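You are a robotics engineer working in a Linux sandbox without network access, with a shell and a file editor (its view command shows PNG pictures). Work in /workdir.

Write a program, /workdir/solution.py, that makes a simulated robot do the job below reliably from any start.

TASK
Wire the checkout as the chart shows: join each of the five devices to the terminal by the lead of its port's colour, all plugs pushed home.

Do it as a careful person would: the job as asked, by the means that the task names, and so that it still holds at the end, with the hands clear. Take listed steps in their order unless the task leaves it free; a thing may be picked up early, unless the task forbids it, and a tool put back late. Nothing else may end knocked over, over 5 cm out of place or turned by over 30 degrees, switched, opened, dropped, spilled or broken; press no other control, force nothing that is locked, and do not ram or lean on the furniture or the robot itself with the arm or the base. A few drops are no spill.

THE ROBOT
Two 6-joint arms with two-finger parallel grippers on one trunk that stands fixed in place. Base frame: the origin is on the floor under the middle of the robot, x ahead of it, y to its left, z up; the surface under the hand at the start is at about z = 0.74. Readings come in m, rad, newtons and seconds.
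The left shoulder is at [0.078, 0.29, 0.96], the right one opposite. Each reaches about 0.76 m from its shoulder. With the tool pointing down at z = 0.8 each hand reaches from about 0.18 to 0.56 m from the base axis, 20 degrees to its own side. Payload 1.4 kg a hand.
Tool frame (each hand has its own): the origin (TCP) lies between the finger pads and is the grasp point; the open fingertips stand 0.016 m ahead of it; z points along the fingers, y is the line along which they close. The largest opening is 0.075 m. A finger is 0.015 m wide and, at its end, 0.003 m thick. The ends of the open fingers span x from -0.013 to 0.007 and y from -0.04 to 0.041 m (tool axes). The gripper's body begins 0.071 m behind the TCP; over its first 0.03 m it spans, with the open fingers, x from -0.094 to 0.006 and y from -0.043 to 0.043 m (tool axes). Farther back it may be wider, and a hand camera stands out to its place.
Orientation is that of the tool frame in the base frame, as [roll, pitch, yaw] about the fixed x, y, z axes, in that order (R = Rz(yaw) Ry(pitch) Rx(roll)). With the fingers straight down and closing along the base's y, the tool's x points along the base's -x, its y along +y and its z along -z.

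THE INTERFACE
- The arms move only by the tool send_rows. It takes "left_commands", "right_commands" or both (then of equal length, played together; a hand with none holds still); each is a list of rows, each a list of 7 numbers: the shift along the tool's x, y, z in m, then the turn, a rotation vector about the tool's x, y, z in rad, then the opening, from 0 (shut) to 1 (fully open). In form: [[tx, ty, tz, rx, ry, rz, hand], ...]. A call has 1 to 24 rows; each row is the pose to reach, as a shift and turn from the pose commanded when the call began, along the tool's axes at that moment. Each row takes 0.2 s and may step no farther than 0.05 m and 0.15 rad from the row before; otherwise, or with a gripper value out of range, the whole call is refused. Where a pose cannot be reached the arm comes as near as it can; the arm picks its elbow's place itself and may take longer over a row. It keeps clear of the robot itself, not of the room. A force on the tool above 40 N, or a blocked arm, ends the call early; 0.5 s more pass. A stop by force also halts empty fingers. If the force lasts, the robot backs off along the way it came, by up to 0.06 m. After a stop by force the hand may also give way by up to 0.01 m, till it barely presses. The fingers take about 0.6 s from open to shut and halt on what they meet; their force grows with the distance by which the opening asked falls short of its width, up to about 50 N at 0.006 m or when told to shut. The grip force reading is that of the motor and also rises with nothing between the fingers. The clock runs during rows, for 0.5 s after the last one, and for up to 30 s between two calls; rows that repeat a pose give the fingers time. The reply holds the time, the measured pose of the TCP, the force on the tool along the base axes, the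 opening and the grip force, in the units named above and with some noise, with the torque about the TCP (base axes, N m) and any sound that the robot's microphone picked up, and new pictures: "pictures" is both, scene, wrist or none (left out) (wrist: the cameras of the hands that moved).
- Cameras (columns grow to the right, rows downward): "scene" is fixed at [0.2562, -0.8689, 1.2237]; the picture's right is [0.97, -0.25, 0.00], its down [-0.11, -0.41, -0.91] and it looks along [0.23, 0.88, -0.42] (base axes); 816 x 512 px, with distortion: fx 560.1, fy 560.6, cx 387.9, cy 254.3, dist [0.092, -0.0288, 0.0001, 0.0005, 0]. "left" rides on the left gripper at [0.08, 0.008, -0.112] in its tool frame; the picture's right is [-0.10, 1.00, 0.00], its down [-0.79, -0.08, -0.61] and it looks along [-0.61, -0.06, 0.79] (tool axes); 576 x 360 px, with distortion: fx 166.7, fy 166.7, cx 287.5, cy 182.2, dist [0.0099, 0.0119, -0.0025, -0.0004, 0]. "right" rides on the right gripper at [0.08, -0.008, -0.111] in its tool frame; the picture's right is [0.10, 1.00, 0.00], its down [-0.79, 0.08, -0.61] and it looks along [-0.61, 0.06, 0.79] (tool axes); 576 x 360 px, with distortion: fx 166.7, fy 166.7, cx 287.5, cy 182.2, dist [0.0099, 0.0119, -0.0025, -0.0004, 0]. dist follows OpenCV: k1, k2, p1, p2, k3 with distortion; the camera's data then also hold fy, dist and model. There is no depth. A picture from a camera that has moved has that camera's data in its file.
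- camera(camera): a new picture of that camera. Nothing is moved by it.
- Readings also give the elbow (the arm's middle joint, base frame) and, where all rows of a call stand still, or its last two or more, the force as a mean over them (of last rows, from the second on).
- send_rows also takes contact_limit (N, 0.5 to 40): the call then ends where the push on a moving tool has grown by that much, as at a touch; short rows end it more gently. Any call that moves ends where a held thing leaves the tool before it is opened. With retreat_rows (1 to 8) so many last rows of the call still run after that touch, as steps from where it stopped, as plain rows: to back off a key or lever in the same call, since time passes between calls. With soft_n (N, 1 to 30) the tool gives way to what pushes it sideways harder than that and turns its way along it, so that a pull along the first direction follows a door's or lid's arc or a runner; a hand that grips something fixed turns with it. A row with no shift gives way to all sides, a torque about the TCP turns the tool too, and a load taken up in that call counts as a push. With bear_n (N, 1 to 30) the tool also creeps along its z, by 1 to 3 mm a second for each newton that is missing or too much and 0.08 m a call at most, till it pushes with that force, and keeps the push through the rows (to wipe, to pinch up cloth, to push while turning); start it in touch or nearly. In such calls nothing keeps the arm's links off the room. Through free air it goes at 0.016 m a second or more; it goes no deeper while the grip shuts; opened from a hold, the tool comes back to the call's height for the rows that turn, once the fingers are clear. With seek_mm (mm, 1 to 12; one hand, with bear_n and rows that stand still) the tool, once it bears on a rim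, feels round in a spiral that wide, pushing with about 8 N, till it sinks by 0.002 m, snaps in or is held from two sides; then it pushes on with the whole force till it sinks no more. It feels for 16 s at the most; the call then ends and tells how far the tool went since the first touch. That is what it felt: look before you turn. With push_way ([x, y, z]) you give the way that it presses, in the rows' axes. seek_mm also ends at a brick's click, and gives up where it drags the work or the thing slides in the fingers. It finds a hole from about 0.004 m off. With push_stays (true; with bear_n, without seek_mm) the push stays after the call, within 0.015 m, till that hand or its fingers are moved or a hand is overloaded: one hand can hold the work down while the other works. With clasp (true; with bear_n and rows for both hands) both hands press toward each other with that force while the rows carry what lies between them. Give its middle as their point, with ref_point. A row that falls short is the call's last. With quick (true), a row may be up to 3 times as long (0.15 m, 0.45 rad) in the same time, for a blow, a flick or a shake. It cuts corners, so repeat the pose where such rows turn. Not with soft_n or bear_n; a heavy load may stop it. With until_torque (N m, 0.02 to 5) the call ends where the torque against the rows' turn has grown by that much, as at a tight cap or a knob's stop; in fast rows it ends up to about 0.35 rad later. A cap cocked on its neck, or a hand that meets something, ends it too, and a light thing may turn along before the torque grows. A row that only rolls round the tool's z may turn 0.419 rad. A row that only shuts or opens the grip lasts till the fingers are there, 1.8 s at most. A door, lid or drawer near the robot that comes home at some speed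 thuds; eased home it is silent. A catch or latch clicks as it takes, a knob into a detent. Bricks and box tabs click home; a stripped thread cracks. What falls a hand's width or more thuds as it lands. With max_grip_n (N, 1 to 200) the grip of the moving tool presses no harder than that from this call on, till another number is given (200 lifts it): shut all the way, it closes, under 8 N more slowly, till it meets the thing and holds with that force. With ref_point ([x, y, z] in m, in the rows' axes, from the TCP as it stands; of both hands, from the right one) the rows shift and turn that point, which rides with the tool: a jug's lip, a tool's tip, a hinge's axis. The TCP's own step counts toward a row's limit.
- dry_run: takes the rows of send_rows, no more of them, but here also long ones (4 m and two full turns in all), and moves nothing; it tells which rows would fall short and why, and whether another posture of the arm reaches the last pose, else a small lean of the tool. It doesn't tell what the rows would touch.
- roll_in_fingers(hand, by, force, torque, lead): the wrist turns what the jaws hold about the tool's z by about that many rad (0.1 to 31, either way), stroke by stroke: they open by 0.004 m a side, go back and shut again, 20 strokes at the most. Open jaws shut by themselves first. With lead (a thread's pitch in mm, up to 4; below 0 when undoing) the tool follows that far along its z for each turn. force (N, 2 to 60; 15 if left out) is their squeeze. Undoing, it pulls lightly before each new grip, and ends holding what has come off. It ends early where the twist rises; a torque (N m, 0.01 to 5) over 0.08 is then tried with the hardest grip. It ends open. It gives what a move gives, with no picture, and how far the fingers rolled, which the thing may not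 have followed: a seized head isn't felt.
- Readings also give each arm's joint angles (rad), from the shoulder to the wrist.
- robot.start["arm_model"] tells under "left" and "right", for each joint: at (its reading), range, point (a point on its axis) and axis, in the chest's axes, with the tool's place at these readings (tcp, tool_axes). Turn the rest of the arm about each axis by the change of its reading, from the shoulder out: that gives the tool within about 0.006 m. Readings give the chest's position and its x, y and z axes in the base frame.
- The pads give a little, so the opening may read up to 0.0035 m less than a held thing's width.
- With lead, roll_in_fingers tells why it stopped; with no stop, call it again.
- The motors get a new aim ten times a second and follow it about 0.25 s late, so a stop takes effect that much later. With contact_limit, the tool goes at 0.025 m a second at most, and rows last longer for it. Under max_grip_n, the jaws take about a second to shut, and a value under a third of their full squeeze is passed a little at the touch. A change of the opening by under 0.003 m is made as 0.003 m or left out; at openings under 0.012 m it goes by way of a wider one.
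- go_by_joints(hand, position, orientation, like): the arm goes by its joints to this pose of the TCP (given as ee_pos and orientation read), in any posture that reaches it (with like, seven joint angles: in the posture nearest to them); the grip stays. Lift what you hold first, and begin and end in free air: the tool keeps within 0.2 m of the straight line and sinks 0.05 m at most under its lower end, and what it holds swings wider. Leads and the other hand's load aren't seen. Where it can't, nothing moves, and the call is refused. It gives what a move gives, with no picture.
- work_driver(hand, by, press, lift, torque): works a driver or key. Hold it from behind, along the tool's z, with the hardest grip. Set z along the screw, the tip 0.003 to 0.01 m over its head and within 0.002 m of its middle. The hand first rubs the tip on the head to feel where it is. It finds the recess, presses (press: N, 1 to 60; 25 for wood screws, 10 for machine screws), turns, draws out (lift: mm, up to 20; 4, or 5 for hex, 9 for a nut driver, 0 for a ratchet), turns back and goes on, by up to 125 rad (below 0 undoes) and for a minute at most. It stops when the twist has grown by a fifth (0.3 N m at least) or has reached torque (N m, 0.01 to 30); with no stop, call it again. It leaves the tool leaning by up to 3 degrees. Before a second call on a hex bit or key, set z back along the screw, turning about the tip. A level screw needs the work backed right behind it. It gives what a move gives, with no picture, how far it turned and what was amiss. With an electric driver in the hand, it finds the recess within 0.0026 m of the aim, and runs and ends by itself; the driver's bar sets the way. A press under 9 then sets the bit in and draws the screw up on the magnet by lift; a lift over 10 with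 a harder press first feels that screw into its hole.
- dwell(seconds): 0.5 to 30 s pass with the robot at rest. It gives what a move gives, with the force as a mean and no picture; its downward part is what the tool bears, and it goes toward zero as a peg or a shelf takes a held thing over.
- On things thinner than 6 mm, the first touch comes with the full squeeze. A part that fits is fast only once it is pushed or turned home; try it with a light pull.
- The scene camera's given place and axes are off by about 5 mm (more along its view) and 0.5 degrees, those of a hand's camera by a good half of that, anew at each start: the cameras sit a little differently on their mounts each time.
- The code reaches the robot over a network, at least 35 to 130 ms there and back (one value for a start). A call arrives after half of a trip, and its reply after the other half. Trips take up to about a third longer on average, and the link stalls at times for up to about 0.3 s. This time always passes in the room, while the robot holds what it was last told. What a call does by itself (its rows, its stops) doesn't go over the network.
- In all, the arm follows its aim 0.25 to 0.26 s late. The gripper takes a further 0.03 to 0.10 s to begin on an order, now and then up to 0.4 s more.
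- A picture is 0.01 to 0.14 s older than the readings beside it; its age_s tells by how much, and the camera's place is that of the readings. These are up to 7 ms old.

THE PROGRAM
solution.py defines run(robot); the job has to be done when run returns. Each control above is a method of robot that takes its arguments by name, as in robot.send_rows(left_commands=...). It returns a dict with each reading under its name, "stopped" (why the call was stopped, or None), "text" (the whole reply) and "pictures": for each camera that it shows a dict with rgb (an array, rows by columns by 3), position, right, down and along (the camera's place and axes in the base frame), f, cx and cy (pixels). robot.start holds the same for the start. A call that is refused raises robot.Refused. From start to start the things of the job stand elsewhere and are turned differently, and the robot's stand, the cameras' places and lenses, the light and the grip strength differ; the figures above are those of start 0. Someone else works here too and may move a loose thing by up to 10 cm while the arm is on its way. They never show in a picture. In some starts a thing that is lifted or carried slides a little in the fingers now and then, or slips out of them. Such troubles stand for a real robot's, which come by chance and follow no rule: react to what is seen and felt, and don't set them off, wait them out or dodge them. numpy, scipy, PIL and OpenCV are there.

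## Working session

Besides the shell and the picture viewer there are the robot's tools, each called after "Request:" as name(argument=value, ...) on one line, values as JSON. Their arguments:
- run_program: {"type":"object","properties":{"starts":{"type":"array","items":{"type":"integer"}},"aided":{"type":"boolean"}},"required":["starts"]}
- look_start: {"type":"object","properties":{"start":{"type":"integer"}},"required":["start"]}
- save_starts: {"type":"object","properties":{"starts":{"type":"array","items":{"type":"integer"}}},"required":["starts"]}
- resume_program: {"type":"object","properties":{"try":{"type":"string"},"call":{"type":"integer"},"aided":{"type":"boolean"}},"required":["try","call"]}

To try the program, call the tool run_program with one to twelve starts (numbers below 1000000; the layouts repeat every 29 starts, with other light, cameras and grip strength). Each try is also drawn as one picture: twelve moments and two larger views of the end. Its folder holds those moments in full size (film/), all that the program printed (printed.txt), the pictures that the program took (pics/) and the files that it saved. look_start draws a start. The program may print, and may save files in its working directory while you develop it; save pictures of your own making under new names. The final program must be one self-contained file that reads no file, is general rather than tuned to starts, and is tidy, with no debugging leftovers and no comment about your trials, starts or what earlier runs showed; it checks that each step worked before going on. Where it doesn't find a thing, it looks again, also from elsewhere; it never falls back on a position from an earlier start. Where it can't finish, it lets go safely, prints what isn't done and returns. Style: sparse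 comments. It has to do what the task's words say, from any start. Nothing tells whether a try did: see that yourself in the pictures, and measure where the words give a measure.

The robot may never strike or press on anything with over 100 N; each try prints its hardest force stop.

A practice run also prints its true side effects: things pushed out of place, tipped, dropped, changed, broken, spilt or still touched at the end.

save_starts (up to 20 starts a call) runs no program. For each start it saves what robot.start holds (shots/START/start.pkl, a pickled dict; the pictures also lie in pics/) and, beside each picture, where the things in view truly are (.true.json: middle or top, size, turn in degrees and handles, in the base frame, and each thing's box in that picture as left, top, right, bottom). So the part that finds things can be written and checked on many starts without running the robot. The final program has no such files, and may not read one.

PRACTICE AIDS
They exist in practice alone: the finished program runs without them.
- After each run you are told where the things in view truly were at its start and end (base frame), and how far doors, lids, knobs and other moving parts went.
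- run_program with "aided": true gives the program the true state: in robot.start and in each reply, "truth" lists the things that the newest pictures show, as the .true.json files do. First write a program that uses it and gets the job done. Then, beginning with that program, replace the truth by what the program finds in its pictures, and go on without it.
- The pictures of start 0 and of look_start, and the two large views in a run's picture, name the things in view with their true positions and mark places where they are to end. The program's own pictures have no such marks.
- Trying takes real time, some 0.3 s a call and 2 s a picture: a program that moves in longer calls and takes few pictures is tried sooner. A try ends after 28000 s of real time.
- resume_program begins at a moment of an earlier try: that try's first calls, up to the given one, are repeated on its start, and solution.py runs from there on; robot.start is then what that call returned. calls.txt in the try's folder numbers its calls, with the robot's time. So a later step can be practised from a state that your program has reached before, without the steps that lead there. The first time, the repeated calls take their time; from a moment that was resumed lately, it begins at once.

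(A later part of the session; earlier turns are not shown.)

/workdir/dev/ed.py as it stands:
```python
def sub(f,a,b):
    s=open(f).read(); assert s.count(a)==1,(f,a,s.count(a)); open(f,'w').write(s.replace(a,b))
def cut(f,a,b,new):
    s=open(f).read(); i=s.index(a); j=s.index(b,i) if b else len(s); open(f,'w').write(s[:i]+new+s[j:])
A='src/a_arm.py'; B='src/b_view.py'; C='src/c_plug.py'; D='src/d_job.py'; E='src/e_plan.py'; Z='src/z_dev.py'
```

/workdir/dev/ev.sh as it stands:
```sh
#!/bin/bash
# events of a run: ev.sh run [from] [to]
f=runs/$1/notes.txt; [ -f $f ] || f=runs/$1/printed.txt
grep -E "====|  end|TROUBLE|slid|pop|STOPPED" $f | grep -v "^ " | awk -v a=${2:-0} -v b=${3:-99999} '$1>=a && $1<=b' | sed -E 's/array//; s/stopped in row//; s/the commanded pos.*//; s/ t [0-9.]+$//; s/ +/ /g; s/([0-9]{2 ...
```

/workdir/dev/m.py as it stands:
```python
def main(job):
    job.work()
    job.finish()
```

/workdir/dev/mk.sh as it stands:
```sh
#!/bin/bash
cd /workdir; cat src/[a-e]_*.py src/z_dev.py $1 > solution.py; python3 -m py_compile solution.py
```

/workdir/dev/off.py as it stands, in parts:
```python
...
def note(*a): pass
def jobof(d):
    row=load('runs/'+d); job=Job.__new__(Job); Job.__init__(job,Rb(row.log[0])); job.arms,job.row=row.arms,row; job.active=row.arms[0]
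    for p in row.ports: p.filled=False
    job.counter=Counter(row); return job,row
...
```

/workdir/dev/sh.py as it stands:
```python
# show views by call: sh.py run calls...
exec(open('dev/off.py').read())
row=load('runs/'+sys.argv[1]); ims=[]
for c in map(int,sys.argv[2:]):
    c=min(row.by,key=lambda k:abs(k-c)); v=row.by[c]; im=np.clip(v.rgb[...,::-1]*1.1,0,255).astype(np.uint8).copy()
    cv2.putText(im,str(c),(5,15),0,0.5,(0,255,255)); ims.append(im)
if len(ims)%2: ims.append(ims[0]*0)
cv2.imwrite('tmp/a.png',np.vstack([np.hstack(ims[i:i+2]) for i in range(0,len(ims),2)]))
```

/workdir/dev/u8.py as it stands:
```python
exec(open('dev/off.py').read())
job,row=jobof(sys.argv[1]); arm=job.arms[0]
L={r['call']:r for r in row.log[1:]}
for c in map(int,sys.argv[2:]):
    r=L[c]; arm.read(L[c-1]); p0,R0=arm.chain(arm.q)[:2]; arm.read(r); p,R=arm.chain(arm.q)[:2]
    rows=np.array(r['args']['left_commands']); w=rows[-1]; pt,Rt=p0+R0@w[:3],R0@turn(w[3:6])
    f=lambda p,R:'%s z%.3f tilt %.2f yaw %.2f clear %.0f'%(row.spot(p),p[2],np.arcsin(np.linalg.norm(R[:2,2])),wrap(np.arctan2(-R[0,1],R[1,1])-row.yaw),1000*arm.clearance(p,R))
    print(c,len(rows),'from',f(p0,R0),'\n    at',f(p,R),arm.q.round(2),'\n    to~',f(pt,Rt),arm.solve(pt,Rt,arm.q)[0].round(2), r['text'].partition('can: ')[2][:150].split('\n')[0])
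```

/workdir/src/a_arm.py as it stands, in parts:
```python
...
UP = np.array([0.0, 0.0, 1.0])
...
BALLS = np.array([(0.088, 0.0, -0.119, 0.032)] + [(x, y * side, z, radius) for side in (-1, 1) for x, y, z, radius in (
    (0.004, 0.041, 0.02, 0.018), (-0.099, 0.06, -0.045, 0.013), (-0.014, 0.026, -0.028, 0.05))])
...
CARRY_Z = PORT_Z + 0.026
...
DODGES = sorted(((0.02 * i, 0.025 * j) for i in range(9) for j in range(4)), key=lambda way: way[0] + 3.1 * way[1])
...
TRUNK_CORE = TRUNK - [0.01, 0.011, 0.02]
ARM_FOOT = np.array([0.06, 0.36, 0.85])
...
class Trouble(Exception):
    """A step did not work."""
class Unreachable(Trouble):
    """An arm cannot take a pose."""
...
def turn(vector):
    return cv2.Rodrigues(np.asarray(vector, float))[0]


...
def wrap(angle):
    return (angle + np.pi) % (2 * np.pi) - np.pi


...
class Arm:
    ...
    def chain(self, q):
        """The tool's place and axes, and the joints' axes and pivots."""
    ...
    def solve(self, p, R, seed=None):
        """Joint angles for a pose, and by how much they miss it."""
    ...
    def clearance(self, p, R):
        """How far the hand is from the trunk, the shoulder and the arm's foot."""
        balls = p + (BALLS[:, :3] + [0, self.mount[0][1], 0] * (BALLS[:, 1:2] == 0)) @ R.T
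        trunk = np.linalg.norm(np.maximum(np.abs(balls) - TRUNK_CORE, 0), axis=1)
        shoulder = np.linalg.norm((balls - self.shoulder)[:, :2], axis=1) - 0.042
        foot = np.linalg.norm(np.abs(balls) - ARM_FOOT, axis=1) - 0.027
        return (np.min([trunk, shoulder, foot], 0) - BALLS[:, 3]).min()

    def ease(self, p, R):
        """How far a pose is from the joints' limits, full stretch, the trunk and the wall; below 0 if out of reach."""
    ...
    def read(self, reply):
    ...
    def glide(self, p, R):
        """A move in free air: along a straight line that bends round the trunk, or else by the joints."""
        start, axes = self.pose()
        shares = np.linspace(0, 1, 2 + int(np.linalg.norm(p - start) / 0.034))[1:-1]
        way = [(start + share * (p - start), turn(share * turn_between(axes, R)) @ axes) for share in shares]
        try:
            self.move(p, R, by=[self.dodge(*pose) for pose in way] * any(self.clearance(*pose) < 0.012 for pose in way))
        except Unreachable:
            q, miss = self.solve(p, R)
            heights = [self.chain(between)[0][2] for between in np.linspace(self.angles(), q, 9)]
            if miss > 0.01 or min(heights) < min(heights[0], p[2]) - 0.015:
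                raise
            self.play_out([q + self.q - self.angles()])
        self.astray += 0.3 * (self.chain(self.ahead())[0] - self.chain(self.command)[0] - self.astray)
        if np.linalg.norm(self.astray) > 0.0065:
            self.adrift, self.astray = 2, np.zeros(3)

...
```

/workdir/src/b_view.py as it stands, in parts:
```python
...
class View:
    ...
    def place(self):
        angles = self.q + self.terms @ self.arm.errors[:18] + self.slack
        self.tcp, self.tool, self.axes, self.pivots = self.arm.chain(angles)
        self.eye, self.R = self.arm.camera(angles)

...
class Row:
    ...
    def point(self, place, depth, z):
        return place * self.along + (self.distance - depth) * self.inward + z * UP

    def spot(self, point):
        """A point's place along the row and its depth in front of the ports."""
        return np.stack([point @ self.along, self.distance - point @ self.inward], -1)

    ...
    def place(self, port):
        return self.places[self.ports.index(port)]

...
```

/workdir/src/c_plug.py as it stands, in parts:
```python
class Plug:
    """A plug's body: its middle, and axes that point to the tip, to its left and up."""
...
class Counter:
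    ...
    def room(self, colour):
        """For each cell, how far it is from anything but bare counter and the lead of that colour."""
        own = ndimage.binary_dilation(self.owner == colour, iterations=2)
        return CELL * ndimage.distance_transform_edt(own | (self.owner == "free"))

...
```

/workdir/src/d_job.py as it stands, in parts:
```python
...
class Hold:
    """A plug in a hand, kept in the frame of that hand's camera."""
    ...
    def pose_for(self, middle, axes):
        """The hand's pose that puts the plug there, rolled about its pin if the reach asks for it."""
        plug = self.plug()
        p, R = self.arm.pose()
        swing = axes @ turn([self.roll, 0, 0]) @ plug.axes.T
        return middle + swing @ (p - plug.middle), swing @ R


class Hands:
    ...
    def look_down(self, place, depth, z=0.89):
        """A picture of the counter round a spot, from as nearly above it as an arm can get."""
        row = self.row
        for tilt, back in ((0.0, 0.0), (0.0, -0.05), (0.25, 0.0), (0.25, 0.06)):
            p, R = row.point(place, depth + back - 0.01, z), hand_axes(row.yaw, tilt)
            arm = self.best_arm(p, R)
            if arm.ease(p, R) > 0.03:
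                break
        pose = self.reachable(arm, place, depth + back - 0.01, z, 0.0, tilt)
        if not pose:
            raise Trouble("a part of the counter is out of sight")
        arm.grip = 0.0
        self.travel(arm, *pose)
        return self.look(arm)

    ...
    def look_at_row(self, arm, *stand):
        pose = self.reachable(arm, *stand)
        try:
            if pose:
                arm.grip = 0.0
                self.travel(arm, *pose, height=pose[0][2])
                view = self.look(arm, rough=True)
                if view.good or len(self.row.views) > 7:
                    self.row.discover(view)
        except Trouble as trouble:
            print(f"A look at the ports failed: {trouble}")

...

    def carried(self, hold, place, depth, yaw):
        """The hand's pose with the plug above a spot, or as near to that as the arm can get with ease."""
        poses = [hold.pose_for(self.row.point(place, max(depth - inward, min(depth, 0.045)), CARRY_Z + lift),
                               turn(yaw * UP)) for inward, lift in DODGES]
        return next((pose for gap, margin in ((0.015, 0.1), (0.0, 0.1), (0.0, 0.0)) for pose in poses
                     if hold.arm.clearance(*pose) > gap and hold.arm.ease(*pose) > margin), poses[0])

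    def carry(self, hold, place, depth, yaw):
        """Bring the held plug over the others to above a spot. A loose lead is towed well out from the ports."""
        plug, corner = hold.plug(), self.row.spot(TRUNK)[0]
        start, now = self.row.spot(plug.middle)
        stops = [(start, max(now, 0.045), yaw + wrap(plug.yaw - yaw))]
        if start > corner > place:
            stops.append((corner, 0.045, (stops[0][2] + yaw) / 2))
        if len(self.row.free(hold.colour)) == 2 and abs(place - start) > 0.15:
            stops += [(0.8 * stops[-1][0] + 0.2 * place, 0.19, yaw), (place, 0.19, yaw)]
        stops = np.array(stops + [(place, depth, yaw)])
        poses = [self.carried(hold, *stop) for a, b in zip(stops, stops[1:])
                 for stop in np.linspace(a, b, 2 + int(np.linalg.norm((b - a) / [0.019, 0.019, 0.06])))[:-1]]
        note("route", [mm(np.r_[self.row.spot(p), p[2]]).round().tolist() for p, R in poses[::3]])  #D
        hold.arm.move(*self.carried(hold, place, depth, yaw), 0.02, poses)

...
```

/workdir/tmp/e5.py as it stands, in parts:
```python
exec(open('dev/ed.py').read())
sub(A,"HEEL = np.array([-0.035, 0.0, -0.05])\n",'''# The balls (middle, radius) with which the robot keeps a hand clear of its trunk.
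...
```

```bash
cd /workdir; python3 dev/sh.py 040_start24 283 285 302 308 316 322; python3 dev/u8.py 040_start24 309 310 313 314; cat > tmp/q.py <<'E'
exec(open('dev/off.py').read())
job,row=jobof('040_start24'); arm=job.arms[0]
L={r['call']:r for r in row.log[1:]}
c=309
r=L[c]; arm.read(L[c-1]); p0,R0=arm.chain(arm.q)[:2]; q=arm.q
def parts(p,R):
    balls = p + (BALLS[:, :3] + [0, arm.mount[0][1], 0] * (BALLS[:, 1:2] == 0)) @ R.T
    return (np.array([np.linalg.norm(np.maximum(np.abs(balls) - TRUNK_CORE, 0), axis=1), np.linalg.norm((balls - arm.shoulder)[:, :2], axis=1) - 0.042, np.linalg.norm(np.abs(balls) - ARM_FOOT, axis=1) - 0.027])-BALLS[:,3]).min(1)*1000
for w in np.array(r['args']['left_commands']):
    pt,Rt=p0+R0@w[:3],R0@turn(w[3:6]); q=arm.solve(pt,Rt,q)[0]
    print(pt,row.spot(pt),'tilt %.2f yaw %.2f'%(np.arcsin(np.linalg.norm(Rt[:2,2])),wrap(np.arctan2(-Rt[0,1],Rt[1,1])-row.yaw)),parts(pt,Rt).round(),q.round(2))
E
python3 tmp/q.py
```

```text
309 24 from [0.3246 0.0437] z0.761 tilt 0.64 yaw 0.04 clear 13 
    at [0.1849 0.0579] z0.848 tilt 0.65 yaw -0.00 clear 3 [-0.63 -0.42  2.79  0.22  1.93 -0.02] 
    to~ [0.1502 0.0607] z0.864 tilt 0.65 yaw -0.01 clear 2 [-0.42 -0.41  2.71  0.38  2.04  0.17] row 17 (row 17: the arm would meet the robot's body; short by 0.015 m and 0.0 rad)
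310 24 from [0.1849 0.0579] z0.848 tilt 0.65 yaw -0.00 clear 3 
    at [0.1849 0.0579] z0.848 tilt 0.65 yaw -0.00 clear 3 [-0.63 -0.42  2.79  0.22  1.93 -0.02] 
    to~ [0.0294 0.1859] z0.841 tilt 0.67 yaw -0.03 clear 16 [ 0.61 -0.05  2.54  0.87  2.21  1.35] row 1 (row 1: the arm would meet the robot's body; short by 0.018 m and 0.0 rad)
313 2 from [0.1846 0.0636] z0.869 tilt 0.63 yaw -0.00 clear -2 
    at [0.1844 0.0635] z0.871 tilt 0.63 yaw -0.00 clear -2 [-0.62 -0.5   2.72  0.4   1.93 -0.  ] 
    to~ [0.1847 0.0638] z0.917 tilt 0.63 yaw -0.00 clear -2 [-0.62 -0.58  2.57  0.63  1.93 -0.01] row 1 (row 1: the arm would meet the robot's body; short by 0.023 m and 0.0 rad)
314 9 from [0.1844 0.0635] z0.871 tilt 0.63 yaw -0.00 clear -2 
    at [0.1863 0.0638] z0.872 tilt 0.62 yaw 0.00 clear -1 [-0.64 -0.51  2.72  0.41  1.92 -0.01] 
    to~ [0.2546 0.1207] z0.891 tilt 0.03 yaw -0.04 clear 18 [-1.23 -0.13  2.31  0.98  1.57 -0.47] row 1 (row 1: the arm would meet the robot's body; short by 0.008 m and 0.052 rad)
[0.1    0.5748 0.7799] [0.3247 0.0464] tilt 0.64 yaw 0.04 [12. 98. 57.] [-1.37  0.12  2.8  -0.42  1.52 -0.59]
[0.0981 0.5728 0.7989] [0.3248 0.0492] tilt 0.64 yaw 0.04 [11. 96. 55.] [-1.38 -0.    2.79 -0.28  1.51 -0.6 ]
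[0.0961 0.5708 0.818 ] [0.3248 0.052 ] tilt 0.64 yaw 0.04 [18. 95. 56.] [-1.39 -0.11  2.77 -0.15  1.51 -0.6 ]
[0.0941 0.5688 0.837 ] [0.3249 0.0548] tilt 0.64 yaw 0.04 [30. 94. 60.] [-1.39 -0.21  2.73 -0.02  1.5  -0.61]
[0.1058 0.5567 0.8371] [0.3081 0.0555] tilt 0.64 yaw 0.04 [24. 79. 45.] [-1.32 -0.25  2.76 -0.01  1.54 -0.56]
[0.1174 0.5447 0.8372] [0.2914 0.0562] tilt 0.64 yaw 0.03 [20. 65. 32.] [-1.24 -0.3   2.79  0.01  1.59 -0.5 ]
[0.129  0.5327 0.8374] [0.2747 0.0568] tilt 0.64 yaw 0.03 [18. 52. 19.] [-1.16 -0.34  2.81  0.03  1.64 -0.44]
[0.1348 0.5267 0.85  ] [0.2664 0.0572] tilt 0.64 yaw 0.03 [31. 45. 21.] [-1.11 -0.4   2.79  0.12  1.67 -0.4 ]
[0.1406 0.5207 0.8626] [0.258  0.0575] tilt 0.64 yaw 0.02 [37. 39. 25.] [-1.07 -0.46  2.76  0.21  1.69 -0.37]
[0.1522 0.5087 0.8628] [0.2414 0.0581] tilt 0.64 yaw 0.02 [29. 27. 18.] [-0.97 -0.48  2.77  0.24  1.75 -0.29]
[0.1581 0.5028 0.8754] [0.233  0.0584] tilt 0.64 yaw 0.02 [35. 22. 27.] [-0.92 -0.52  2.73  0.33  1.78 -0.25]
[0.1639 0.4968 0.888 ] [0.2247 0.0586] tilt 0.64 yaw 0.02 [42. 17. 38.] [-0.87 -0.56  2.69  0.41  1.81 -0.21]
[0.1697 0.4909 0.8755] [0.2164 0.0589] tilt 0.64 yaw 0.01 [33. 12. 25.] [-0.82 -0.53  2.73  0.35  1.84 -0.17]
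[0.1755 0.485  0.8631] [0.2081 0.0592] tilt 0.64 yaw 0.01 [25.  8. 14.] [-0.77 -0.5   2.77  0.29  1.86 -0.13]
[0.1872 0.4732 0.8632] [0.1915 0.0597] tilt 0.65 yaw 0.01 [28.  3. 17.] [-0.66 -0.48  2.76  0.32  1.92 -0.04]
[0.1911 0.4693 0.8465] [0.186  0.0598] tilt 0.65 yaw 0.01 [22.  1.  6.] [-0.63 -0.42  2.8   0.22  1.94 -0.01]
[0.195  0.4653 0.8298] [0.1805 0.0599] tilt 0.65 yaw 0.00 [10.  1. -3.] [-0.59 -0.35  2.84  0.11  1.95  0.02]
[0.1989 0.4614 0.8131] [0.175  0.0601] tilt 0.65 yaw 0.00 [-7.  0. -6.] [-0.56 -0.25  2.88 -0.    1.97  0.05]
[0.1931 0.4444 0.8134] [0.1674 0.0764] tilt 0.65 yaw -0.00 [ -7. -16.  -8.] [-0.48 -0.33  2.91  0.06  2.01  0.11]
[0.1873 0.4275 0.8137] [0.1599 0.0926] tilt 0.65 yaw -0.01 [-21. -31.  -3.] [-0.39 -0.4   2.94  0.14  2.05  0.2 ]
[0.1945 0.4316 0.8262] [0.1575 0.0847] tilt 0.65 yaw -0.01 [ -8. -23.   4.] [-0.4  -0.42  2.88  0.21  2.05  0.19]
[0.2018 0.4357 0.8387] [0.1551 0.0767] tilt 0.65 yaw -0.01 [  7. -14.  13.] [-0.41 -0.42  2.83  0.27  2.04  0.18]
[0.2091 0.4398 0.8511] [0.1527 0.0687] tilt 0.65 yaw -0.01 [21. -6. 24.] [-0.41 -0.42  2.77  0.33  2.04  0.18]
[0.2163 0.4439 0.8636] [0.1502 0.0607] tilt 0.65 yaw -0.01 [36.  2. 37.] [-0.42 -0.41  2.71  0.38  2.04  0.17]
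```

View /workdir/tmp/a.png

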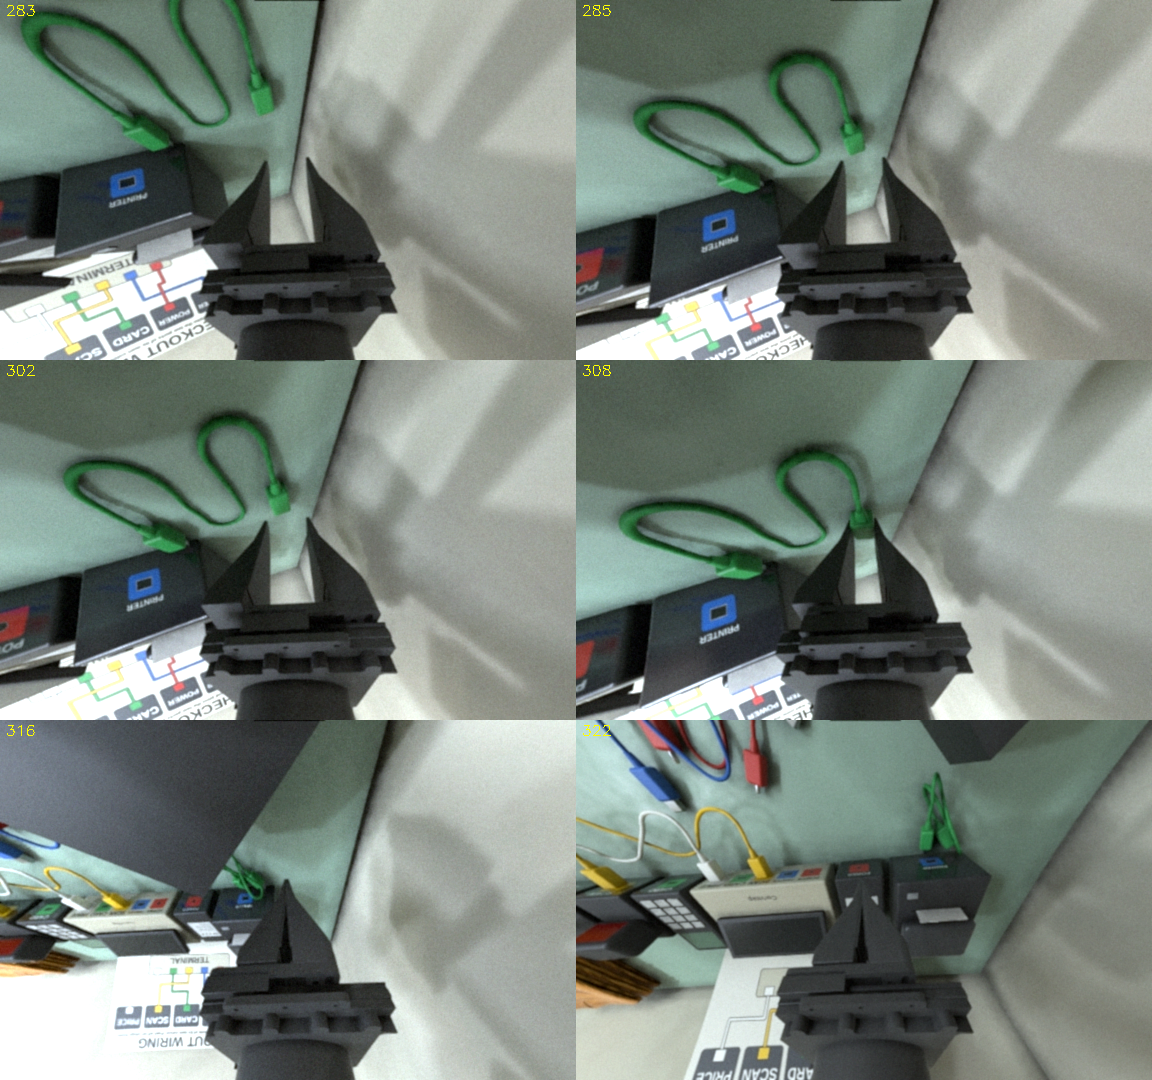

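```bash
cd /workdir; awk '$1>=584 && $1<=706' runs/040_start7/notes.txt | grep -v "look\|route" | cut -c1-150 | awk '!/step/ || ++n%3==0' | head -75
```

```text
588 shut [1.4 0.1 1.3] 0.0172 lift 0.0
588 hold true -4 moved [-1.  -0.2 -0. ] [0.  0.  0.1] tip [-1.  -0.1 -0. ] score 0.62 from tcp [ 19.6  -0.3 -13.9] pitch -0.0
588 covered
591 check true -5 moved [ 0.  -0.1 -0.1] [-0.  0.  0.] tip [ 0.  -0.1 -0.1] score 0.65 from tcp [ 19.6  -0.5 -13.9] pitch -0.6
591 slid true -5 moved [ 3.5 -0.1 -2.5] [0. 0. 0.] tip [ 3.5 -0.1 -2.5] score 0.69 from tcp [ 23.2  -0.4 -16.3] pitch -0.6
591 slid true -5 moved [ 5.2 -0.  -3.7] [-0.5  1.1  0.7] tip [ 5.2  0.4 -4.2] score 0.73 from tcp [ 25.2  -0.5 -17. ] pitch -1.7
596   step [-11.4   0.8  -0. ] [-0.4  0.4  0.1] [240. 518. 772.] -41.0 85
600   step [-2.2 -0.   1.1] [-0.6  0.7 -0.2] [247. 524. 774.] -41.0 85
603   step [-0.1 -0.1 -0.8] [-1.   0.9  0. ] [249. 526. 772.] -41.0 84
606   lean [ 0.8  0.1 -1.4] [-1.   0.9 -0. ] 6 [249. 526. 771.] -41.0 84
607   lean [ 0.8  0.2 -1.1] [-0.9  0.9  0.1] 12 [249. 526. 771.] -41.0 84
608   STOPPED stopped in row 10 (left hand): the arm was blocked; the commanded pose
608   lean [-6.6 -0.8  2.1] [-2.2  1.7 -0.1] 22 [244. 521. 776.] -43.0 82
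609   end [ 0.7 -0.   3.2] [-1.   0.7 -0. ] [249. 527. 776.] -43.0 83
611   step [-19.4  -1.5  -0.5] [-0.7  0.5 -0.3] [236. 511. 772.] -44.0 84
615   step [-4.9  0.8  2.4] [-0.8  0.5  0.1] [245. 522. 775.] -43.0 83
618   step [0.4 0.6 2.9] [-0.5  0.6  0.2] [249. 526. 775.] -43.0 84
621   step [1.6 0.1 1.5] [-1.3  1.2  0. ] [250. 526. 775.] -44.0 83
623   lean [2.1 0.1 1.9] [-1.   1.2 -0. ] 6 [250. 526. 775.] -44.0 83
624   lean [ 3.  -0.1  2.3] [-0.8  0.8 -0.1] 12 [250. 526. 775.] -44.0 83
625   STOPPED stopped in row 10 (left hand): the arm was blocked; the commanded pose
625   lean [-5.2 -1.3  3.3] [-2.2  1.9 -0.1] 22 [247. 521. 777.] -44.0 83
626   end [ 1.8 -0.7  4.7] [-1.   0.8 -0.1] [251. 526. 778.] -44.0 85
629   step [-11.5   0.4   1.9] [ 0.2 -0.1 -0.1] [241. 517. 774.] -44.0 86
633   step [-5.9  0.4 -2.3] [-1.   0.6  0.4] [245. 521. 770.] -44.0 85
636   step [ 0.   0.6 -2.4] [-0.7  0.8  0. ] [249. 526. 770.] -44.0 85
639   lean [ 1.3  0.3 -3.3] [-0.9  1.  -0.1] 6 [249. 526. 769.] -44.0 84
640   lean [ 1.3  0.1 -3.5] [-1.  1. -0.] 12 [249. 526. 769.] -44.0 84
641   STOPPED stopped in row 10 (left hand): the arm was blocked; the commanded pose
641   lean [-6.4 -0.6 -0.3] [-1.9  2.3 -0.2] 22 [245. 521. 773.] -45.0 82
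642   end [ 1.  -0.1  0.9] [-0.7  1.2 -0.2] [250. 526. 774.] -45.0 84
644   step [-20.9  -0.9  -2.3] [-0.7  0.6 -0.3] [235. 510. 770.] -45.0 84
648   step [-5.8  1.7  0.3] [-0.5  0.5  0.4] [245. 522. 773.] -44.0 84
651   step [ 0.2 -0.7 -1.2] [-1.1  0.9 -0. ] [250. 525. 772.] -44.0 84
654   step [ 0.5 -0.8 -1. ] [-1.  1. -0.] [250. 525. 772.] -45.0 84
655   lean [ 1.4 -0.6 -0.7] [-0.8  0.9  0.1] 6 [251. 525. 772.] -44.0 84
656   lean [ 1.  -0.8 -0.9] [-0.9  0.9  0.2] 12 [251. 525. 772.] -44.0 84
657   STOPPED stopped in row 10 (left hand): the arm was blocked; the commanded pose
657   lean [-7.2 -1.4  2.2] [-2.3  2.2  0. ] 22 [246. 519. 776.] -45.0 82
658   end [ 2.1 -0.8  3.8] [-0.7  0.8 -0. ] [251. 526. 777.] -45.0 84
658 trouble <run_path>.Trouble: the blue plug did not go in
670 TROUBLE the blue plug did not go in
673 plugs r:(-97 218 45),(-135 162 80) b:(-37 144 0) g: y: w:
673 ==== wire blue [-36.8 143.8] 0 left 0.23  -> 200.5 t 793.1
678 low [0.3334 0.272  0.7491] 42.1 0.83
685 shut [-0.  -0.7  1.1] 0.0167 lift 0.003
685 hold true 1 moved [ 0.7 -1.1 -0. ] [ 0.   0.  -0.3] tip [ 0.7 -1.3 -0. ] score 0.92 from tcp [ 22.9  -1.  -16.7] pitch -0.0
687 check true 0 moved [0.1 0.2 0. ] [-0.  0.  0.] tip [0.1 0.2 0. ] score 0.87 from tcp [ 23.   -0.8 -16.6] pitch -0.4
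692   step [-11.6  -0.3   1.7] [-0.2  0.4 -0. ] [242. 517. 773.] -44.0 90
696   step [-1.8 -0.1  0.6] [-0.6  0.6 -0. ] [249. 525. 772.] -45.0 90
699   step [-0.  -0.  -0.1] [-0.9  1.1 -0.1] [250. 526. 772.] -45.0 89
701   lean [ 3.8 -0.6  1.3] [-0.3  0.3 -0.1] 6 [252. 528. 773.] -45.0 92
702   lean [ 7.2 -0.7  2.4] [0.4 0.2 0.3] 12 [255. 531. 774.] -44.0 91
703    ['heard: snap']
703   lean [12.8 -0.9  4.1] [ 0.9 -0.1 -0.1] 22 [259. 535. 774.] -45.0 89
704   end [12.5 -0.9  3.8] [ 1.   0.2 -0.1] [259. 535. 774.] -45.0 89
```

```bash
cd /workdir; awk '$1>=612 && $1<=660' runs/040_start24/notes.txt | grep -v "look\|route" | cut -c1-150 | head -45
```

```text
618 shut [0.7 3.2 0.1] 0.0172 lift 0.0
618 hold true 0 moved [ 0.7 -1.4  0. ] [-0.  0. -0.] tip [ 0.7 -1.4 -0. ] score 0.55 from tcp [ 22.6  -1.4 -12.7] pitch -0.0
630 shut [-3.   2.5 -1.6] 0.0168 lift 0.003
630 hold true 2 moved [-0.2 -1.6 -0. ] [-0.   0.  -0.1] tip [-0.2 -1.6 -0. ] score 0.65 from tcp [ 25.   -1.6 -13.9] pitch -0.0
633 check true 1 moved [ 0.   0.3 -0. ] [-0. -0.  0.] tip [ 0.   0.3 -0. ] score 0.80 from tcp [ 25.   -1.3 -14. ] pitch -0.6
637   step [-6.3  2.1  0.7] [-0.5  0.5  0.1] [208. 486. 773.] -44.0 91
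638   step [-5.9  0.2 -2.1] [-0.8  1.  -0.1] [209. 485. 771.] -45.0 90
639   step [-3.3  0.2 -0.5] [-0.7  0.8 -0.1] [211. 487. 772.] -45.0 90
640   step [-1.4  0.1  0.2] [-0.8  0.7 -0. ] [212. 488. 773.] -45.0 90
641   step [-0.2  0.4 -0.4] [-0.8  0.8 -0.1] [213. 490. 772.] -45.0 90
642   step [ 1.3 -0.4 -0. ] [-0.7  0.7 -0.1] [214. 490. 773.] -45.0 91
643   step [ 2.8 -0.6  1. ] [-0.7  0.7 -0.1] [215. 491. 774.] -45.0 91
644   step [ 3.2 -0.5  0.7] [-0.9  0.8  0.1] [216. 491. 774.] -44.0 90
645   step [ 2.9 -0.6 -0.7] [-1.2  1.   0. ] [216. 491. 773.] -44.0 92
646   step [ 3.  -0.4 -0.7] [-1.2  1.   0.1] [216. 491. 773.] -44.0 92
647   lean [ 5.8 -0.4  0.1] [-0.8  0.6  0.2] 6 [217. 493. 773.] -44.0 92
648   lean [ 9.5 -0.2  1.4] [-0.2  0.   0.3] 12 [220. 495. 774.] -44.0 91
649    ['heard: snap']
649   lean [15.2  0.1  2.8] [-0.1 -0.1  0.3] 22 [223. 499. 774.] -45.0 89
650   end [14.7 -0.2  2.6] [-0.3 -0.1  0.4] [223. 499. 774.] -45.0 89
655 plugs r: b: g: y: w:
657 plugs r: b: g:(207 24 30) y: w:
659 plugs r: b: g:(214 26 33) y: w:
```

```bash
cd /workdir; cat > tmp/p.py <<'E'
exec(open('dev/ed.py').read())
sub(D,'''    def carried(self, hold, place, depth, yaw):
        """The hand's pose with the plug above a spot, or as near to that as the arm can get with ease."""
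        poses = [hold.pose_for(self.row.point(place, max(depth - inward, min(depth, 0.045)), CARRY_Z + lift),
                               turn(yaw * UP)) for inward, lift in DODGES]''','''    def carried(self, hold, place, depth, yaw, dip=0.0):
        """The hand's pose with the plug above a spot, or as near to that as the arm can get with ease."""
        poses = [hold.pose_for(self.row.point(place, max(depth - inward, min(depth, 0.045)), CARRY_Z + lift),
                               turn(yaw * UP) @ turn([0, dip, 0])) for inward, lift in DODGES]''')
sub(D,'''        poses = [self.carried(hold, *stop) for a, b in zip(stops, stops[1:])
                 for stop in np.linspace(a, b, 2 + int(np.linalg.norm((b - a) / [0.019, 0.019, 0.06])))[:-1]]
''','''        stops = [stop for a, b in zip(stops, stops[1:])
                 for stop in np.linspace(a, b, 2 + int(np.linalg.norm((b - a) / [0.019, 0.019, 0.06])))[:-1]]
        # With the plug's tip dipped the hand stands more upright, and takes less room.
        for dip in (0.0, 0.25, 0.45):
            poses = [self.carried(hold, *stop, dip) for stop in stops]
            if min(hold.arm.clearance(*pose) for pose in poses) > 0.015:
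                break
''')
sub(D,'''note("route", [''','''note("route", dip, [''')
E
python3 tmp/p.py && dev/mk.sh dev/m.py; cat > tmp/q.py <<'E'
exec(open('dev/off.py').read())
job,row=jobof('040_start24'); arm=job.arms[0]
v=row.by[308]; L={r['call']:r for r in row.log[1:]}; arm.read(L[308]); v.place()
hold=Hold(v,Plug('green',np.array([0.0999,0.5904,0.7491]),turn(np.radians(51.4)*UP)))
def mv(p,R,step,by):
    for p,R in by: print(row.spot(p),p[2].round(3),'tilt %.2f clear %.0f ease %.2f'%(np.arcsin(np.linalg.norm(R[:2,2])),1000*arm.clearance(p,R),arm.ease(p,R)))
arm.move=mv
mm=lambda x:np.array(x)*1000
t=time.time(); job.carry(hold,-0.196,0.144,row.yaw); print(time.time()-t)
E
python3 tmp/q.py
```

```text
[0.3312 0.0518] 0.815 tilt 0.43 clear 47 ease 0.28
[0.3143 0.0518] 0.815 tilt 0.43 clear 40 ease 0.41
[0.2973 0.0518] 0.815 tilt 0.43 clear 34 ease 0.39
[0.2804 0.0518] 0.815 tilt 0.43 clear 29 ease 0.37
[0.2635 0.0518] 0.815 tilt 0.43 clear 26 ease 0.36
[0.2465 0.0519] 0.815 tilt 0.43 clear 19 ease 0.33
[0.2296 0.0519] 0.815 tilt 0.43 clear 15 ease 0.24
[0.2126 0.0519] 0.84 tilt 0.43 clear 27 ease 0.39
[0.1957 0.0519] 0.815 tilt 0.43 clear 18 ease 0.29
[0.1788 0.0519] 0.815 tilt 0.43 clear 24 ease 0.36
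[0.1704 0.052 ] 0.815 tilt 0.43 clear 24 ease 0.37
[0.162 0.052] 0.815 tilt 0.43 clear 25 ease 0.38
[0.1536 0.0603] 0.815 tilt 0.43 clear 18 ease 0.25
[0.1452 0.0565] 0.815 tilt 0.43 clear 24 ease 0.36
[0.1369 0.0526] 0.815 tilt 0.43 clear 26 ease 0.41
[0.1285 0.0687] 0.815 tilt 0.43 clear 18 ease 0.24
[0.1201 0.0648] 0.815 tilt 0.43 clear 25 ease 0.38
[0.1117 0.081 ] 0.815 tilt 0.43 clear 17 ease 0.20
[0.1033 0.0771] 0.815 tilt 0.43 clear 25 ease 0.36
[0.0844 0.1171] 0.815 tilt 0.43 clear 18 ease 0.22
[0.0655 0.1371] 0.815 tilt 0.43 clear 17 ease 0.24
[0.0465 0.1571] 0.815 tilt 0.43 clear 17 ease 0.23
[0.0276 0.1771] 0.815 tilt 0.43 clear 17 ease 0.22
[0.0087 0.1971] 0.815 tilt 0.43 clear 17 ease 0.21
[-0.0103  0.1971] 0.815 tilt 0.43 clear 27 ease 0.47
[-0.0292  0.1971] 0.815 tilt 0.43 clear 30 ease 0.54
[-0.0481  0.1971] 0.815 tilt 0.43 clear 36 ease 0.63
[-0.0671  0.1971] 0.815 tilt 0.43 clear 44 ease 0.62
[-0.086   0.1971] 0.815 tilt 0.43 clear 53 ease 0.59
[-0.105   0.1971] 0.815 tilt 0.43 clear 64 ease 0.55
[-0.1239  0.1971] 0.815 tilt 0.43 clear 75 ease 0.52
[-0.1428  0.1971] 0.815 tilt 0.43 clear 86 ease 0.48
[-0.1618  0.1971] 0.815 tilt 0.43 clear 98 ease 0.43
[-0.1807  0.1971] 0.815 tilt 0.43 clear 111 ease 0.38
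[-0.1996  0.1971] 0.815 tilt 0.43 clear 123 ease 0.33
[-0.1996  0.1818] 0.815 tilt 0.43 clear 133 ease 0.34
[-0.1996  0.1664] 0.815 tilt 0.43 clear 143 ease 0.35
0.9021730422973633
```

```bash
cd /workdir; cat > tmp/p.py <<'E'
exec(open('dev/ed.py').read())
sub(D,'''            raise Trouble("a part of the counter is out of sight")''','''            raise Unreachable("a part of the counter is out of sight")''')
sub(E,'''        except Trouble as trouble:
            print(f"A look at the counter failed: {trouble}")''','''        except Unreachable:
            return
        except Trouble as trouble:
            print(f"A look at the counter failed: {trouble}")''')
E
python3 tmp/p.py && dev/mk.sh dev/m.py
```

```text
(no output)
```

Request:
run_program(starts=[53,82,36], aided=true)

```text
start 53: the program ran to its end; ended at 1634 s after 1169 calls; force stops 0; side effects: none; picture: runs/041_start53/film.png
truly, at the start (base frame, m): blue lead middle [0.251, 0.365, 0.743]; blue plug middle [0.243, 0.429, 0.748], turned -49.0 degrees; blue plug middle [0.314, 0.348, 0.748], turned -49.0 degrees; red lead middle [0.331, 0.223, 0.743]; red plug middle [0.305, 0.283, 0.748], turned -34.0 degrees; red plug middle [0.395, 0.223, 0.748], turned -34.0 degrees; green lead middle [0.122, 0.524, 0.743]; green plug middle [0.102, 0.585, 0.748], turned -39.0 degrees; green plug middle [0.186, 0.517, 0.748], turned -39.0 degrees; yellow lead middle [0.481, -0.008, 0.743]; yellow plug middle [0.499, 0.053, 0.748], turned -74.0 degrees; yellow plug middle [0.528, -0.051, 0.748], turned -74.0 degrees; white lead middle [0.483, 0.141, 0.743]; white plug middle [0.454, 0.199, 0.748], turned -29.0 degrees; white plug middle [0.549, 0.147, 0.748], turned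 -29.0 degrees; orange t-shirt middle [0.756, -0.104, 0.766], its own corners (two of the hem, then the upper outer ends) [[0.749, -0.086, 0.741], [0.732, -0.151, 0.741], [0.721, -0.192, 0.745], [0.76, -0.005, 0.741]], the middle of its top edge [0.675, -0.185, 0.741], 24% lying open
truly, at the end (base frame, m): blue lead middle [0.275, 0.361, 0.775]; blue plug middle [0.371, 0.351, 0.774], turned -43.0 degrees; blue plug middle [0.224, 0.498, 0.774], turned -41.0 degrees; red lead middle [0.297, 0.301, 0.763]; red plug middle [0.376, 0.245, 0.749], turned -98.0 degrees; red plug middle [0.344, 0.376, 0.775], turned -45.0 degrees; green lead middle [0.38, 0.245, 0.753]; green plug middle [0.428, 0.226, 0.749], turned 81.0 degrees; green plug middle [0.396, 0.289, 0.748], turned 100.0 degrees; yellow lead middle [0.443, 0.21, 0.764]; yellow plug middle [0.396, 0.324, 0.774], turned -42.0 degrees; yellow plug middle [0.554, 0.166, 0.774], turned -45.0 degrees; white lead middle [0.495, 0.157, 0.766]; white plug middle [0.448, 0.275, 0.774], turned -45.0 degrees; white plug middle [0.613, 0.111, 0.774], turned -45.0 degrees; wiring chart middle [0.584, 0.541, 0.873], turned -46.0 degrees
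Not wired: the red, green lead.
cpu 217.810383113 FILLED 7 {'red': 6, 'blue': 3, 'green': 6, 'yellow': 0, 'white': 0}

start 82: the program ran to its end; ended at 1351 s after 1052 calls; force stops 1, the hardest at 40 N; side effects: none; picture: runs/041_start82/film.png
truly, at the start (base frame, m): blue lead middle [0.251, 0.365, 0.743]; blue plug middle [0.243, 0.429, 0.748], turned -49.0 degrees; blue plug middle [0.314, 0.348, 0.748], turned -49.0 degrees; red lead middle [0.331, 0.223, 0.743]; red plug middle [0.305, 0.283, 0.748], turned -34.0 degrees; red plug middle [0.395, 0.223, 0.748], turned -34.0 degrees; green lead middle [0.122, 0.524, 0.743]; green plug middle [0.102, 0.585, 0.748], turned -39.0 degrees; green plug middle [0.186, 0.517, 0.748], turned -39.0 degrees; yellow lead middle [0.481, -0.008, 0.743]; yellow plug middle [0.499, 0.053, 0.748], turned -74.0 degrees; yellow plug middle [0.528, -0.051, 0.748], turned -74.0 degrees; white lead middle [0.483, 0.141, 0.743]; white plug middle [0.454, 0.199, 0.748], turned -29.0 degrees; white plug middle [0.549, 0.147, 0.748], turned -29.0 degrees; wiring chart middle [0.584, 0.541, 0.873], turned -46.0 degrees
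truly, at the end (base frame, m): blue lead middle [0.286, 0.362, 0.775]; blue plug middle [0.371, 0.351, 0.774], turned -45.0 degrees; blue plug middle [0.224, 0.499, 0.774], turned -44.0 degrees; red lead middle [0.261, 0.362, 0.762]; red plug middle [0.344, 0.376, 0.774], turned -46.0 degrees; red plug middle [0.294, 0.426, 0.774], turned -45.0 degrees; green lead middle [0.404, 0.227, 0.776]; green plug middle [0.497, 0.222, 0.774], turned 134.0 degrees; green plug middle [0.418, 0.3, 0.774], turned 127.0 degrees; yellow lead middle [0.438, 0.211, 0.763]; yellow plug middle [0.395, 0.324, 0.774], turned -45.0 degrees; yellow plug middle [0.554, 0.166, 0.774], turned -46.0 degrees; white lead middle [0.497, 0.158, 0.765]; white plug middle [0.448, 0.275, 0.774], turned -45.0 degrees; white plug middle [0.613, 0.111, 0.774], turned -46.0 degrees; wiring chart middle [0.584, 0.541, 0.873], turned -46.0 degrees
All ten plugs are home.
cpu 59.504372289 FILLED 10 {'red': 1, 'blue': 0, 'green': 3, 'yellow': 0, 'white': 0}

start 36: the program ran to its end; ended at 1350 s after 1054 calls; force stops 0; side effects: none; picture: runs/041_start36/film.png
truly, at the start (base frame, m): blue lead middle [0.284, 0.407, 0.743]; blue plug middle [0.28, 0.472, 0.748], turned -52.0 degrees; blue plug middle [0.346, 0.386, 0.748], turned -52.0 degrees; red lead middle [0.401, 0.29, 0.743]; red plug middle [0.386, 0.353, 0.748], turned -44.0 degrees; red plug middle [0.464, 0.279, 0.748], turned -43.0 degrees; green lead middle [0.147, 0.518, 0.743]; green plug middle [0.164, 0.58, 0.748], turned -72.0 degrees; green plug middle [0.197, 0.477, 0.748], turned -72.0 degrees; yellow lead middle [0.678, 0.075, 0.743]; yellow plug middle [0.632, 0.12, 0.748], turned -13.0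 degrees; yellow plug middle [0.738, 0.1, 0.748], turned -9.0 degrees; white lead middle [0.53, 0.177, 0.743]; white plug middle [0.509, 0.238, 0.748], turned -37.0 degrees; white plug middle [0.596, 0.173, 0.748], turned -37.0 degrees
truly, at the end (base frame, m): blue lead middle [0.292, 0.415, 0.765]; blue plug middle [0.258, 0.533, 0.774], turned -44.0 degrees; blue plug middle [0.406, 0.387, 0.774], turned -45.0 degrees; red lead middle [0.292, 0.394, 0.757]; red plug middle [0.38, 0.411, 0.774], turned -46.0 degrees; red plug middle [0.33, 0.461, 0.774], turned -45.0 degrees; green lead middle [0.286, 0.362, 0.745]; green plug middle [0.228, 0.291, 0.748], turned 87.0 degrees; green plug middle [0.283, 0.457, 0.748], turned 51.0 degrees; yellow lead middle [0.476, 0.245, 0.765]; yellow plug middle [0.431, 0.359, 0.774], turned -43.0 degrees; yellow plug middle [0.589, 0.201, 0.774], turned -46.0 degrees; white lead middle [0.53, 0.192, 0.766]; white plug middle [0.483, 0.311, 0.774], turned -44.0 degrees; white plug middle [0.648, 0.146, 0.774], turned -45.0 degrees; wiring chart middle [0.624, 0.553, 0.873], turned -48.0 degrees
Not wired: the green lead.
cpu 80.709820272 FILLED 8 {'red': 2, 'blue': 2, 'green': 11, 'yellow': 0, 'white': 0}
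```

```bash
cd /workdir; for r in 82 53 36; do echo == $r; dev/ev.sh 041_start$r | grep -v "^[0-9]* \(end\|slid\|taken\)" | grep -v blocked | cut -c1-90 | head -52; done
```

```text
== 82
53 shift red [-130 88] 12 left 0.6 -> (([-101, 128 ]), 0)
79 wire white [-293 35] 16 left 0.6 r -> -365.2
118 wire white [-219 62] 30 left 0.6 -> -131.8
156 shift red [-101 126] -5 left 0.6 -> (([-101, 160 ]), 0)
182 wire yellow [-326 133] -29 left 0.6 -> -60.0
222 wire yellow [-177 180] -61 left 0.6 -> -284.8
258 shift blue [13 59 ] -3 left 0.6 -> (([-149, 112 ]), 0)
285 shift green [333 38] 8 left 0.3 l -> (([-181, 160 ]), 0)
296 STOPPED 2 (left hand): the force on the tool passed its limit a
299 TROUBLE the left arm was stopped: 2 (left hand): the force on the tool passed its limi
302 shift green [333 35] 5 left 0.6 l -> (([-197, 112 ]), 0)
331 shift blue [-134 128] 4 left 0.6 -> (([-245, 144 ]), 0)
357 shift green [-110 251] 76 right 0.6 -> (([-117, 112 ]), 0)
389 wire green [-124 126] -15 left 0.6 -> -95.7
500 TROUBLE the green plug did not go in
503 shift blue [-227 118] -1 left 0.6 -> (([-261, 112 ]), 0)
530 wire green [-184 128] -12 left 0.6 -> -95.8
635 TROUBLE the green plug did not go in
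638 shift blue [-222 132] 12 left 0.6 -> (([-293, 128 ]), 0)
664 wire green [-164 183] 4 left 0.6 -> -96.0
754 wire green [-193 148] -16 left 0.6 -> -205.1
798 shift red [-21 113] -32 left 0.1 -> (([-53, 96 ]), 0)
835 wire red [-51 95] -15 left 0.6 -> 12.0
857 STOPPED short row 2 (row 2: the arm would meet the robot's body; short by 0.003 m and 
862 STOPPED short row 1 (row 1: the arm would meet the robot's body; short by 0.005 m and 
873 TROUBLE the left arm was stopped: a pose was out of reach
876 wire red [-81 125] 10 left 0.6 -> 12.1
914 wire red [-115 92] -49 left 0.23 -> 83.1
950 wire blue [-43 142] 39 left 0.6 -> -24.0
987 wire blue [-192 119] -30 left 0.23 -> 185.3
1040 TROUBLE a port is out of sight
== 53
37 shift red [-125 86] 14 left 0.6 -> (([-96, 128 ]), 0)
64 wire white [-288 35] 16 left 0.6 r -> -359.7
102 wire white [-219 61] 30 left 0.6 -> -128.2
139 shift red [-98 127] -2 left 0.6 -> (([-96, 160 ]), 0)
165 wire yellow [-321 133] -30 left 0.6 -> -56.6
207 wire yellow [-171 177] -61 left 0.6 -> -281.5
244 shift blue [16 59 ] -3 left 0.6 -> (([-144, 112 ]), 0)
270 shift green [335 37] 6 left 0.6 l -> (([-192, 112 ]), 0)
299 shift blue [-140 110] 3 left 0.6 -> (([-256, 112 ]), 0)
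325 shift red [-135 149] -21 left 0.6 -> (([-256, 144 ]), 0)
350 shift red [-86 126] -4 left 0.6 -> (([-288, 112 ]), 0)
387 shift green [-111 237] 50 right 0.6 -> (([-112, 160 ]), 0)
391 TROUBLE the green plug is not where it was seen
395 shift green [-254 144] 86 left 0.6 f -> (([-288, 192 ]), 0)
398 TROUBLE the green plug is not where it was seen
404 drag green left 0.6 [-0.3264 0.247 ] -0.26 [0.0787 0.0146]
423 shift green [-216 260] 86 left 0.6 f -> (([-288, 192 ]), 0)
462 shift green [-247 140] 89 left 0.6 f -> (([-288, 192 ]), 0)
481 TROUBLE the green plug was not gripped squarely
484 shift blue [-229 114] 66 left 0.6 f -> (([-208, 176 ]), 29)
528 shift green [-237 145] 75 left 0.6 f -> (([-288, 192 ]), 0)
531 TROUBLE the green plug is not where it was seen
536 drag green left 0.6 [-0.3084 0.2375] -1.41 [0.0773 0.0205]
556 shift blue [-124 141] 51 right 0.6 -> (([-80, 176 ]), 29)
595 shift red [-171 150] -39 left 0.6 -> (([-256, 112 ]), 0)
621 shift green [-165 126] 65 left 0.6 f -> (([-288, 192 ]), 0)
637 TROUBLE the green plug was not gripped squarely
643 shift green [-161 129] 70 left 0.6 f -> (([-288, 192 ]), 0)
658 TROUBLE the green plug was not gripped squarely
666 drag green left 0.6 [-0.2649 0.2397] -0.99 [0.0755 0.0264]
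680 shift blue [-123 181] 126 left 0.22 f -> (([-32, 80 ]), 29)
682 TROUBLE the blue plug is not where it was seen
685 shift blue [-102 162] 88 left 0.6 f -> (([-288, 192 ]), 0)
720 shift blue [-171 255] 56 right 0.6 -> (([-144, 160 ]), 0)
762 wire blue [-144 158] 2 left 0.6 -> -23.2
812 shift blue [-118 177] -117 left 0.6 -> (([-144, 112 ]), -29)
826 TROUBLE the fingers did not get round the blue plug
830 shift blue [-119 177] -119 left 0.6 -> (([-64, 96 ]), -29)
844 TROUBLE the fingers did not get round the blue plug
849 drag blue left 0.6 [-0.0945 0.1613] -1.12 [0.0663 0.0448]
867 shift blue [-43 214] -124 left 0.6 -> (([-96, 144 ]), -29)
898 wire blue [-93 136] -29 left 0.23 -> 185.7
941 shift red [-24 167] -158 left 0.3 -> (([-144, 160 ]), -57)
945 TROUBLE the red plug is not where it was seen
953 TROUBLE the red plug cannot be moved
955 drag red left 0.0 [0.0651 0.1407] -0.81 [-0.0687 0.0409]
972 TROUBLE the red plug cannot be moved
974 drag red left 0.0 [0.1063 0.1024] -0.83 [-0.0788 0.0136]
990 shift red [41 180] -103 left 0.3 l -> (([-112, 160 ]), 0)
1019 wire red [-35 141] -96 left 0.6 -> 12.7
1022 shift red [-36 137] -119 left 0.6 -> (([-144, 128 ]), -29)
1042 shift red [-24 221] -79 left 0.0 -> (([-144, 160 ]), 0)
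== 36
38 shift red [-126 49] 3 left 0.6 -> (([-34, 144 ]), 0)
64 shift yellow [-355 43] 32 left 0.6 l -> (([-354, 144 ]), 0)
93 wire white [-189 48] 9 left 0.6 -> -118.8
130 wire white [-224 62] -25 left 0.6 r -> -351.5
176 shift red [-14 70] -53 left 0.6 -> (([-98, 160 ]), 0)
205 shift yellow [-353 143] 9 right 0.6 -> (([-194, 128 ]), 0)
235 wire yellow [-201 131] -5 left 0.6 -> -48.3
275 wire yellow [-153 201] -92 left 0.6 -> -273.1
321 shift blue [31 59] -14 left 0.6 -> (([-194, 96 ]), 0)
347 shift green [198 97] -27 left 0.1 -> (([-130, 96 ]), 0)
367 STOPPED short row 5 (row 5: the arm would meet the robot's body; short by 0.003 m and 
385 shift red [-87 133] -6 left 0.6 -> (([-18, 112 ]), 0)
410 shift green [-41 106] 16 left 0.6 -> (([-178, 112 ]), 0)
422 TROUBLE the fingers did not get round the green plug
424 shift green [-41 106] 18 left 0.6 -> (([-178, 144 ]), 0)
437 TROUBLE the fingers did not get round the green plug
441 drag green left 0.1 [0.0322 0.2139] -1.52 [-0.0746 0.0289]
442 STOPPED short row 9 (row 9: the arm would meet the robot's body; short by 0.001 m and 
442 TROUBLE the left arm was stopped: a pose was out of reach
446 shift green [-41 108] 17 left 0.6 -> (([-210, 112 ]), 0)
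458 TROUBLE the fingers did not get round the green plug
460 shift green [-42 107] 17 left 0.6 -> (([-178, 176 ]), 0)
473 TROUBLE the fingers did not get round the green plug
477 drag green left 0.1 [0.0322 0.2139] -1.52 [-0.0746 0.0289]
478 STOPPED short row 9 (row 9: the arm would meet the robot's body; short by 0.001 m and 
478 TROUBLE the left arm was stopped: a pose was out of reach
480 shift green [-42 107] 17 left 0.6 -> (([-210, 144 ]), 0)
492 TROUBLE the fingers did not get round the green plug
492 wire red [-21 111] 0 left 0.6 -> 24.2
504 TROUBLE the fingers did not get round the red plug
508 wire red [-21 111] -2 left 0.6 -> 24.2
520 TROUBLE the fingers did not get round the red plug
526 drag red left 0.6 [-0.11 0.2205] -1.57 [0.0755 0.0265]
545 shift blue [-82 144 ] -6 left 0.6 -> (([-130, 144 ]), 0)
570 shift blue [-126 146 ] -8 left 0.6 -> (([-130, 112 ]), 0)
595 shift blue [-126 113] 3 left 0.6 -> (([-162, 112 ]), 0)
621 shift blue [-110 140] 12 left 0.6 -> (([-162, 144 ]), 0)
647 shift blue [-127 159] -5 left 0.6 -> (([-130, 176 ]), 0)
676 wire red [3 120] -27 left 0.23 -> 24.1
712 wire red [-38 169] 30 left 0.6 -> 95.5
749 wire blue [33 179] 20 left 0.6 -> -11.8
752 TROUBLE the blue plug is not where it was seen
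755 shift blue [78 186] 17 left 0.1 l -> (([-18, 80 ]), 0)
790 wire blue [11 66] 71 left 0.23 -> -11.7
830 wire blue [36 146] 19 left 0.23 -> 197.8
921 TROUBLE the blue plug did not go in
924 wire blue [28 158] 28 left 0.23 -> 197.8
986 shift green [84 52] 40 left 0.6 -> (([-18, 128 ]), 0)
989 TROUBLE the green plug is not where it was seen
996 drag green left 0.0 [0.1138 0.1608] -0.71 [-0.0723 0.0342]
1014 wire green [118 30] 86 left 0.6 -> -192.6
1017 TROUBLE the green plug is not where it was seen
```

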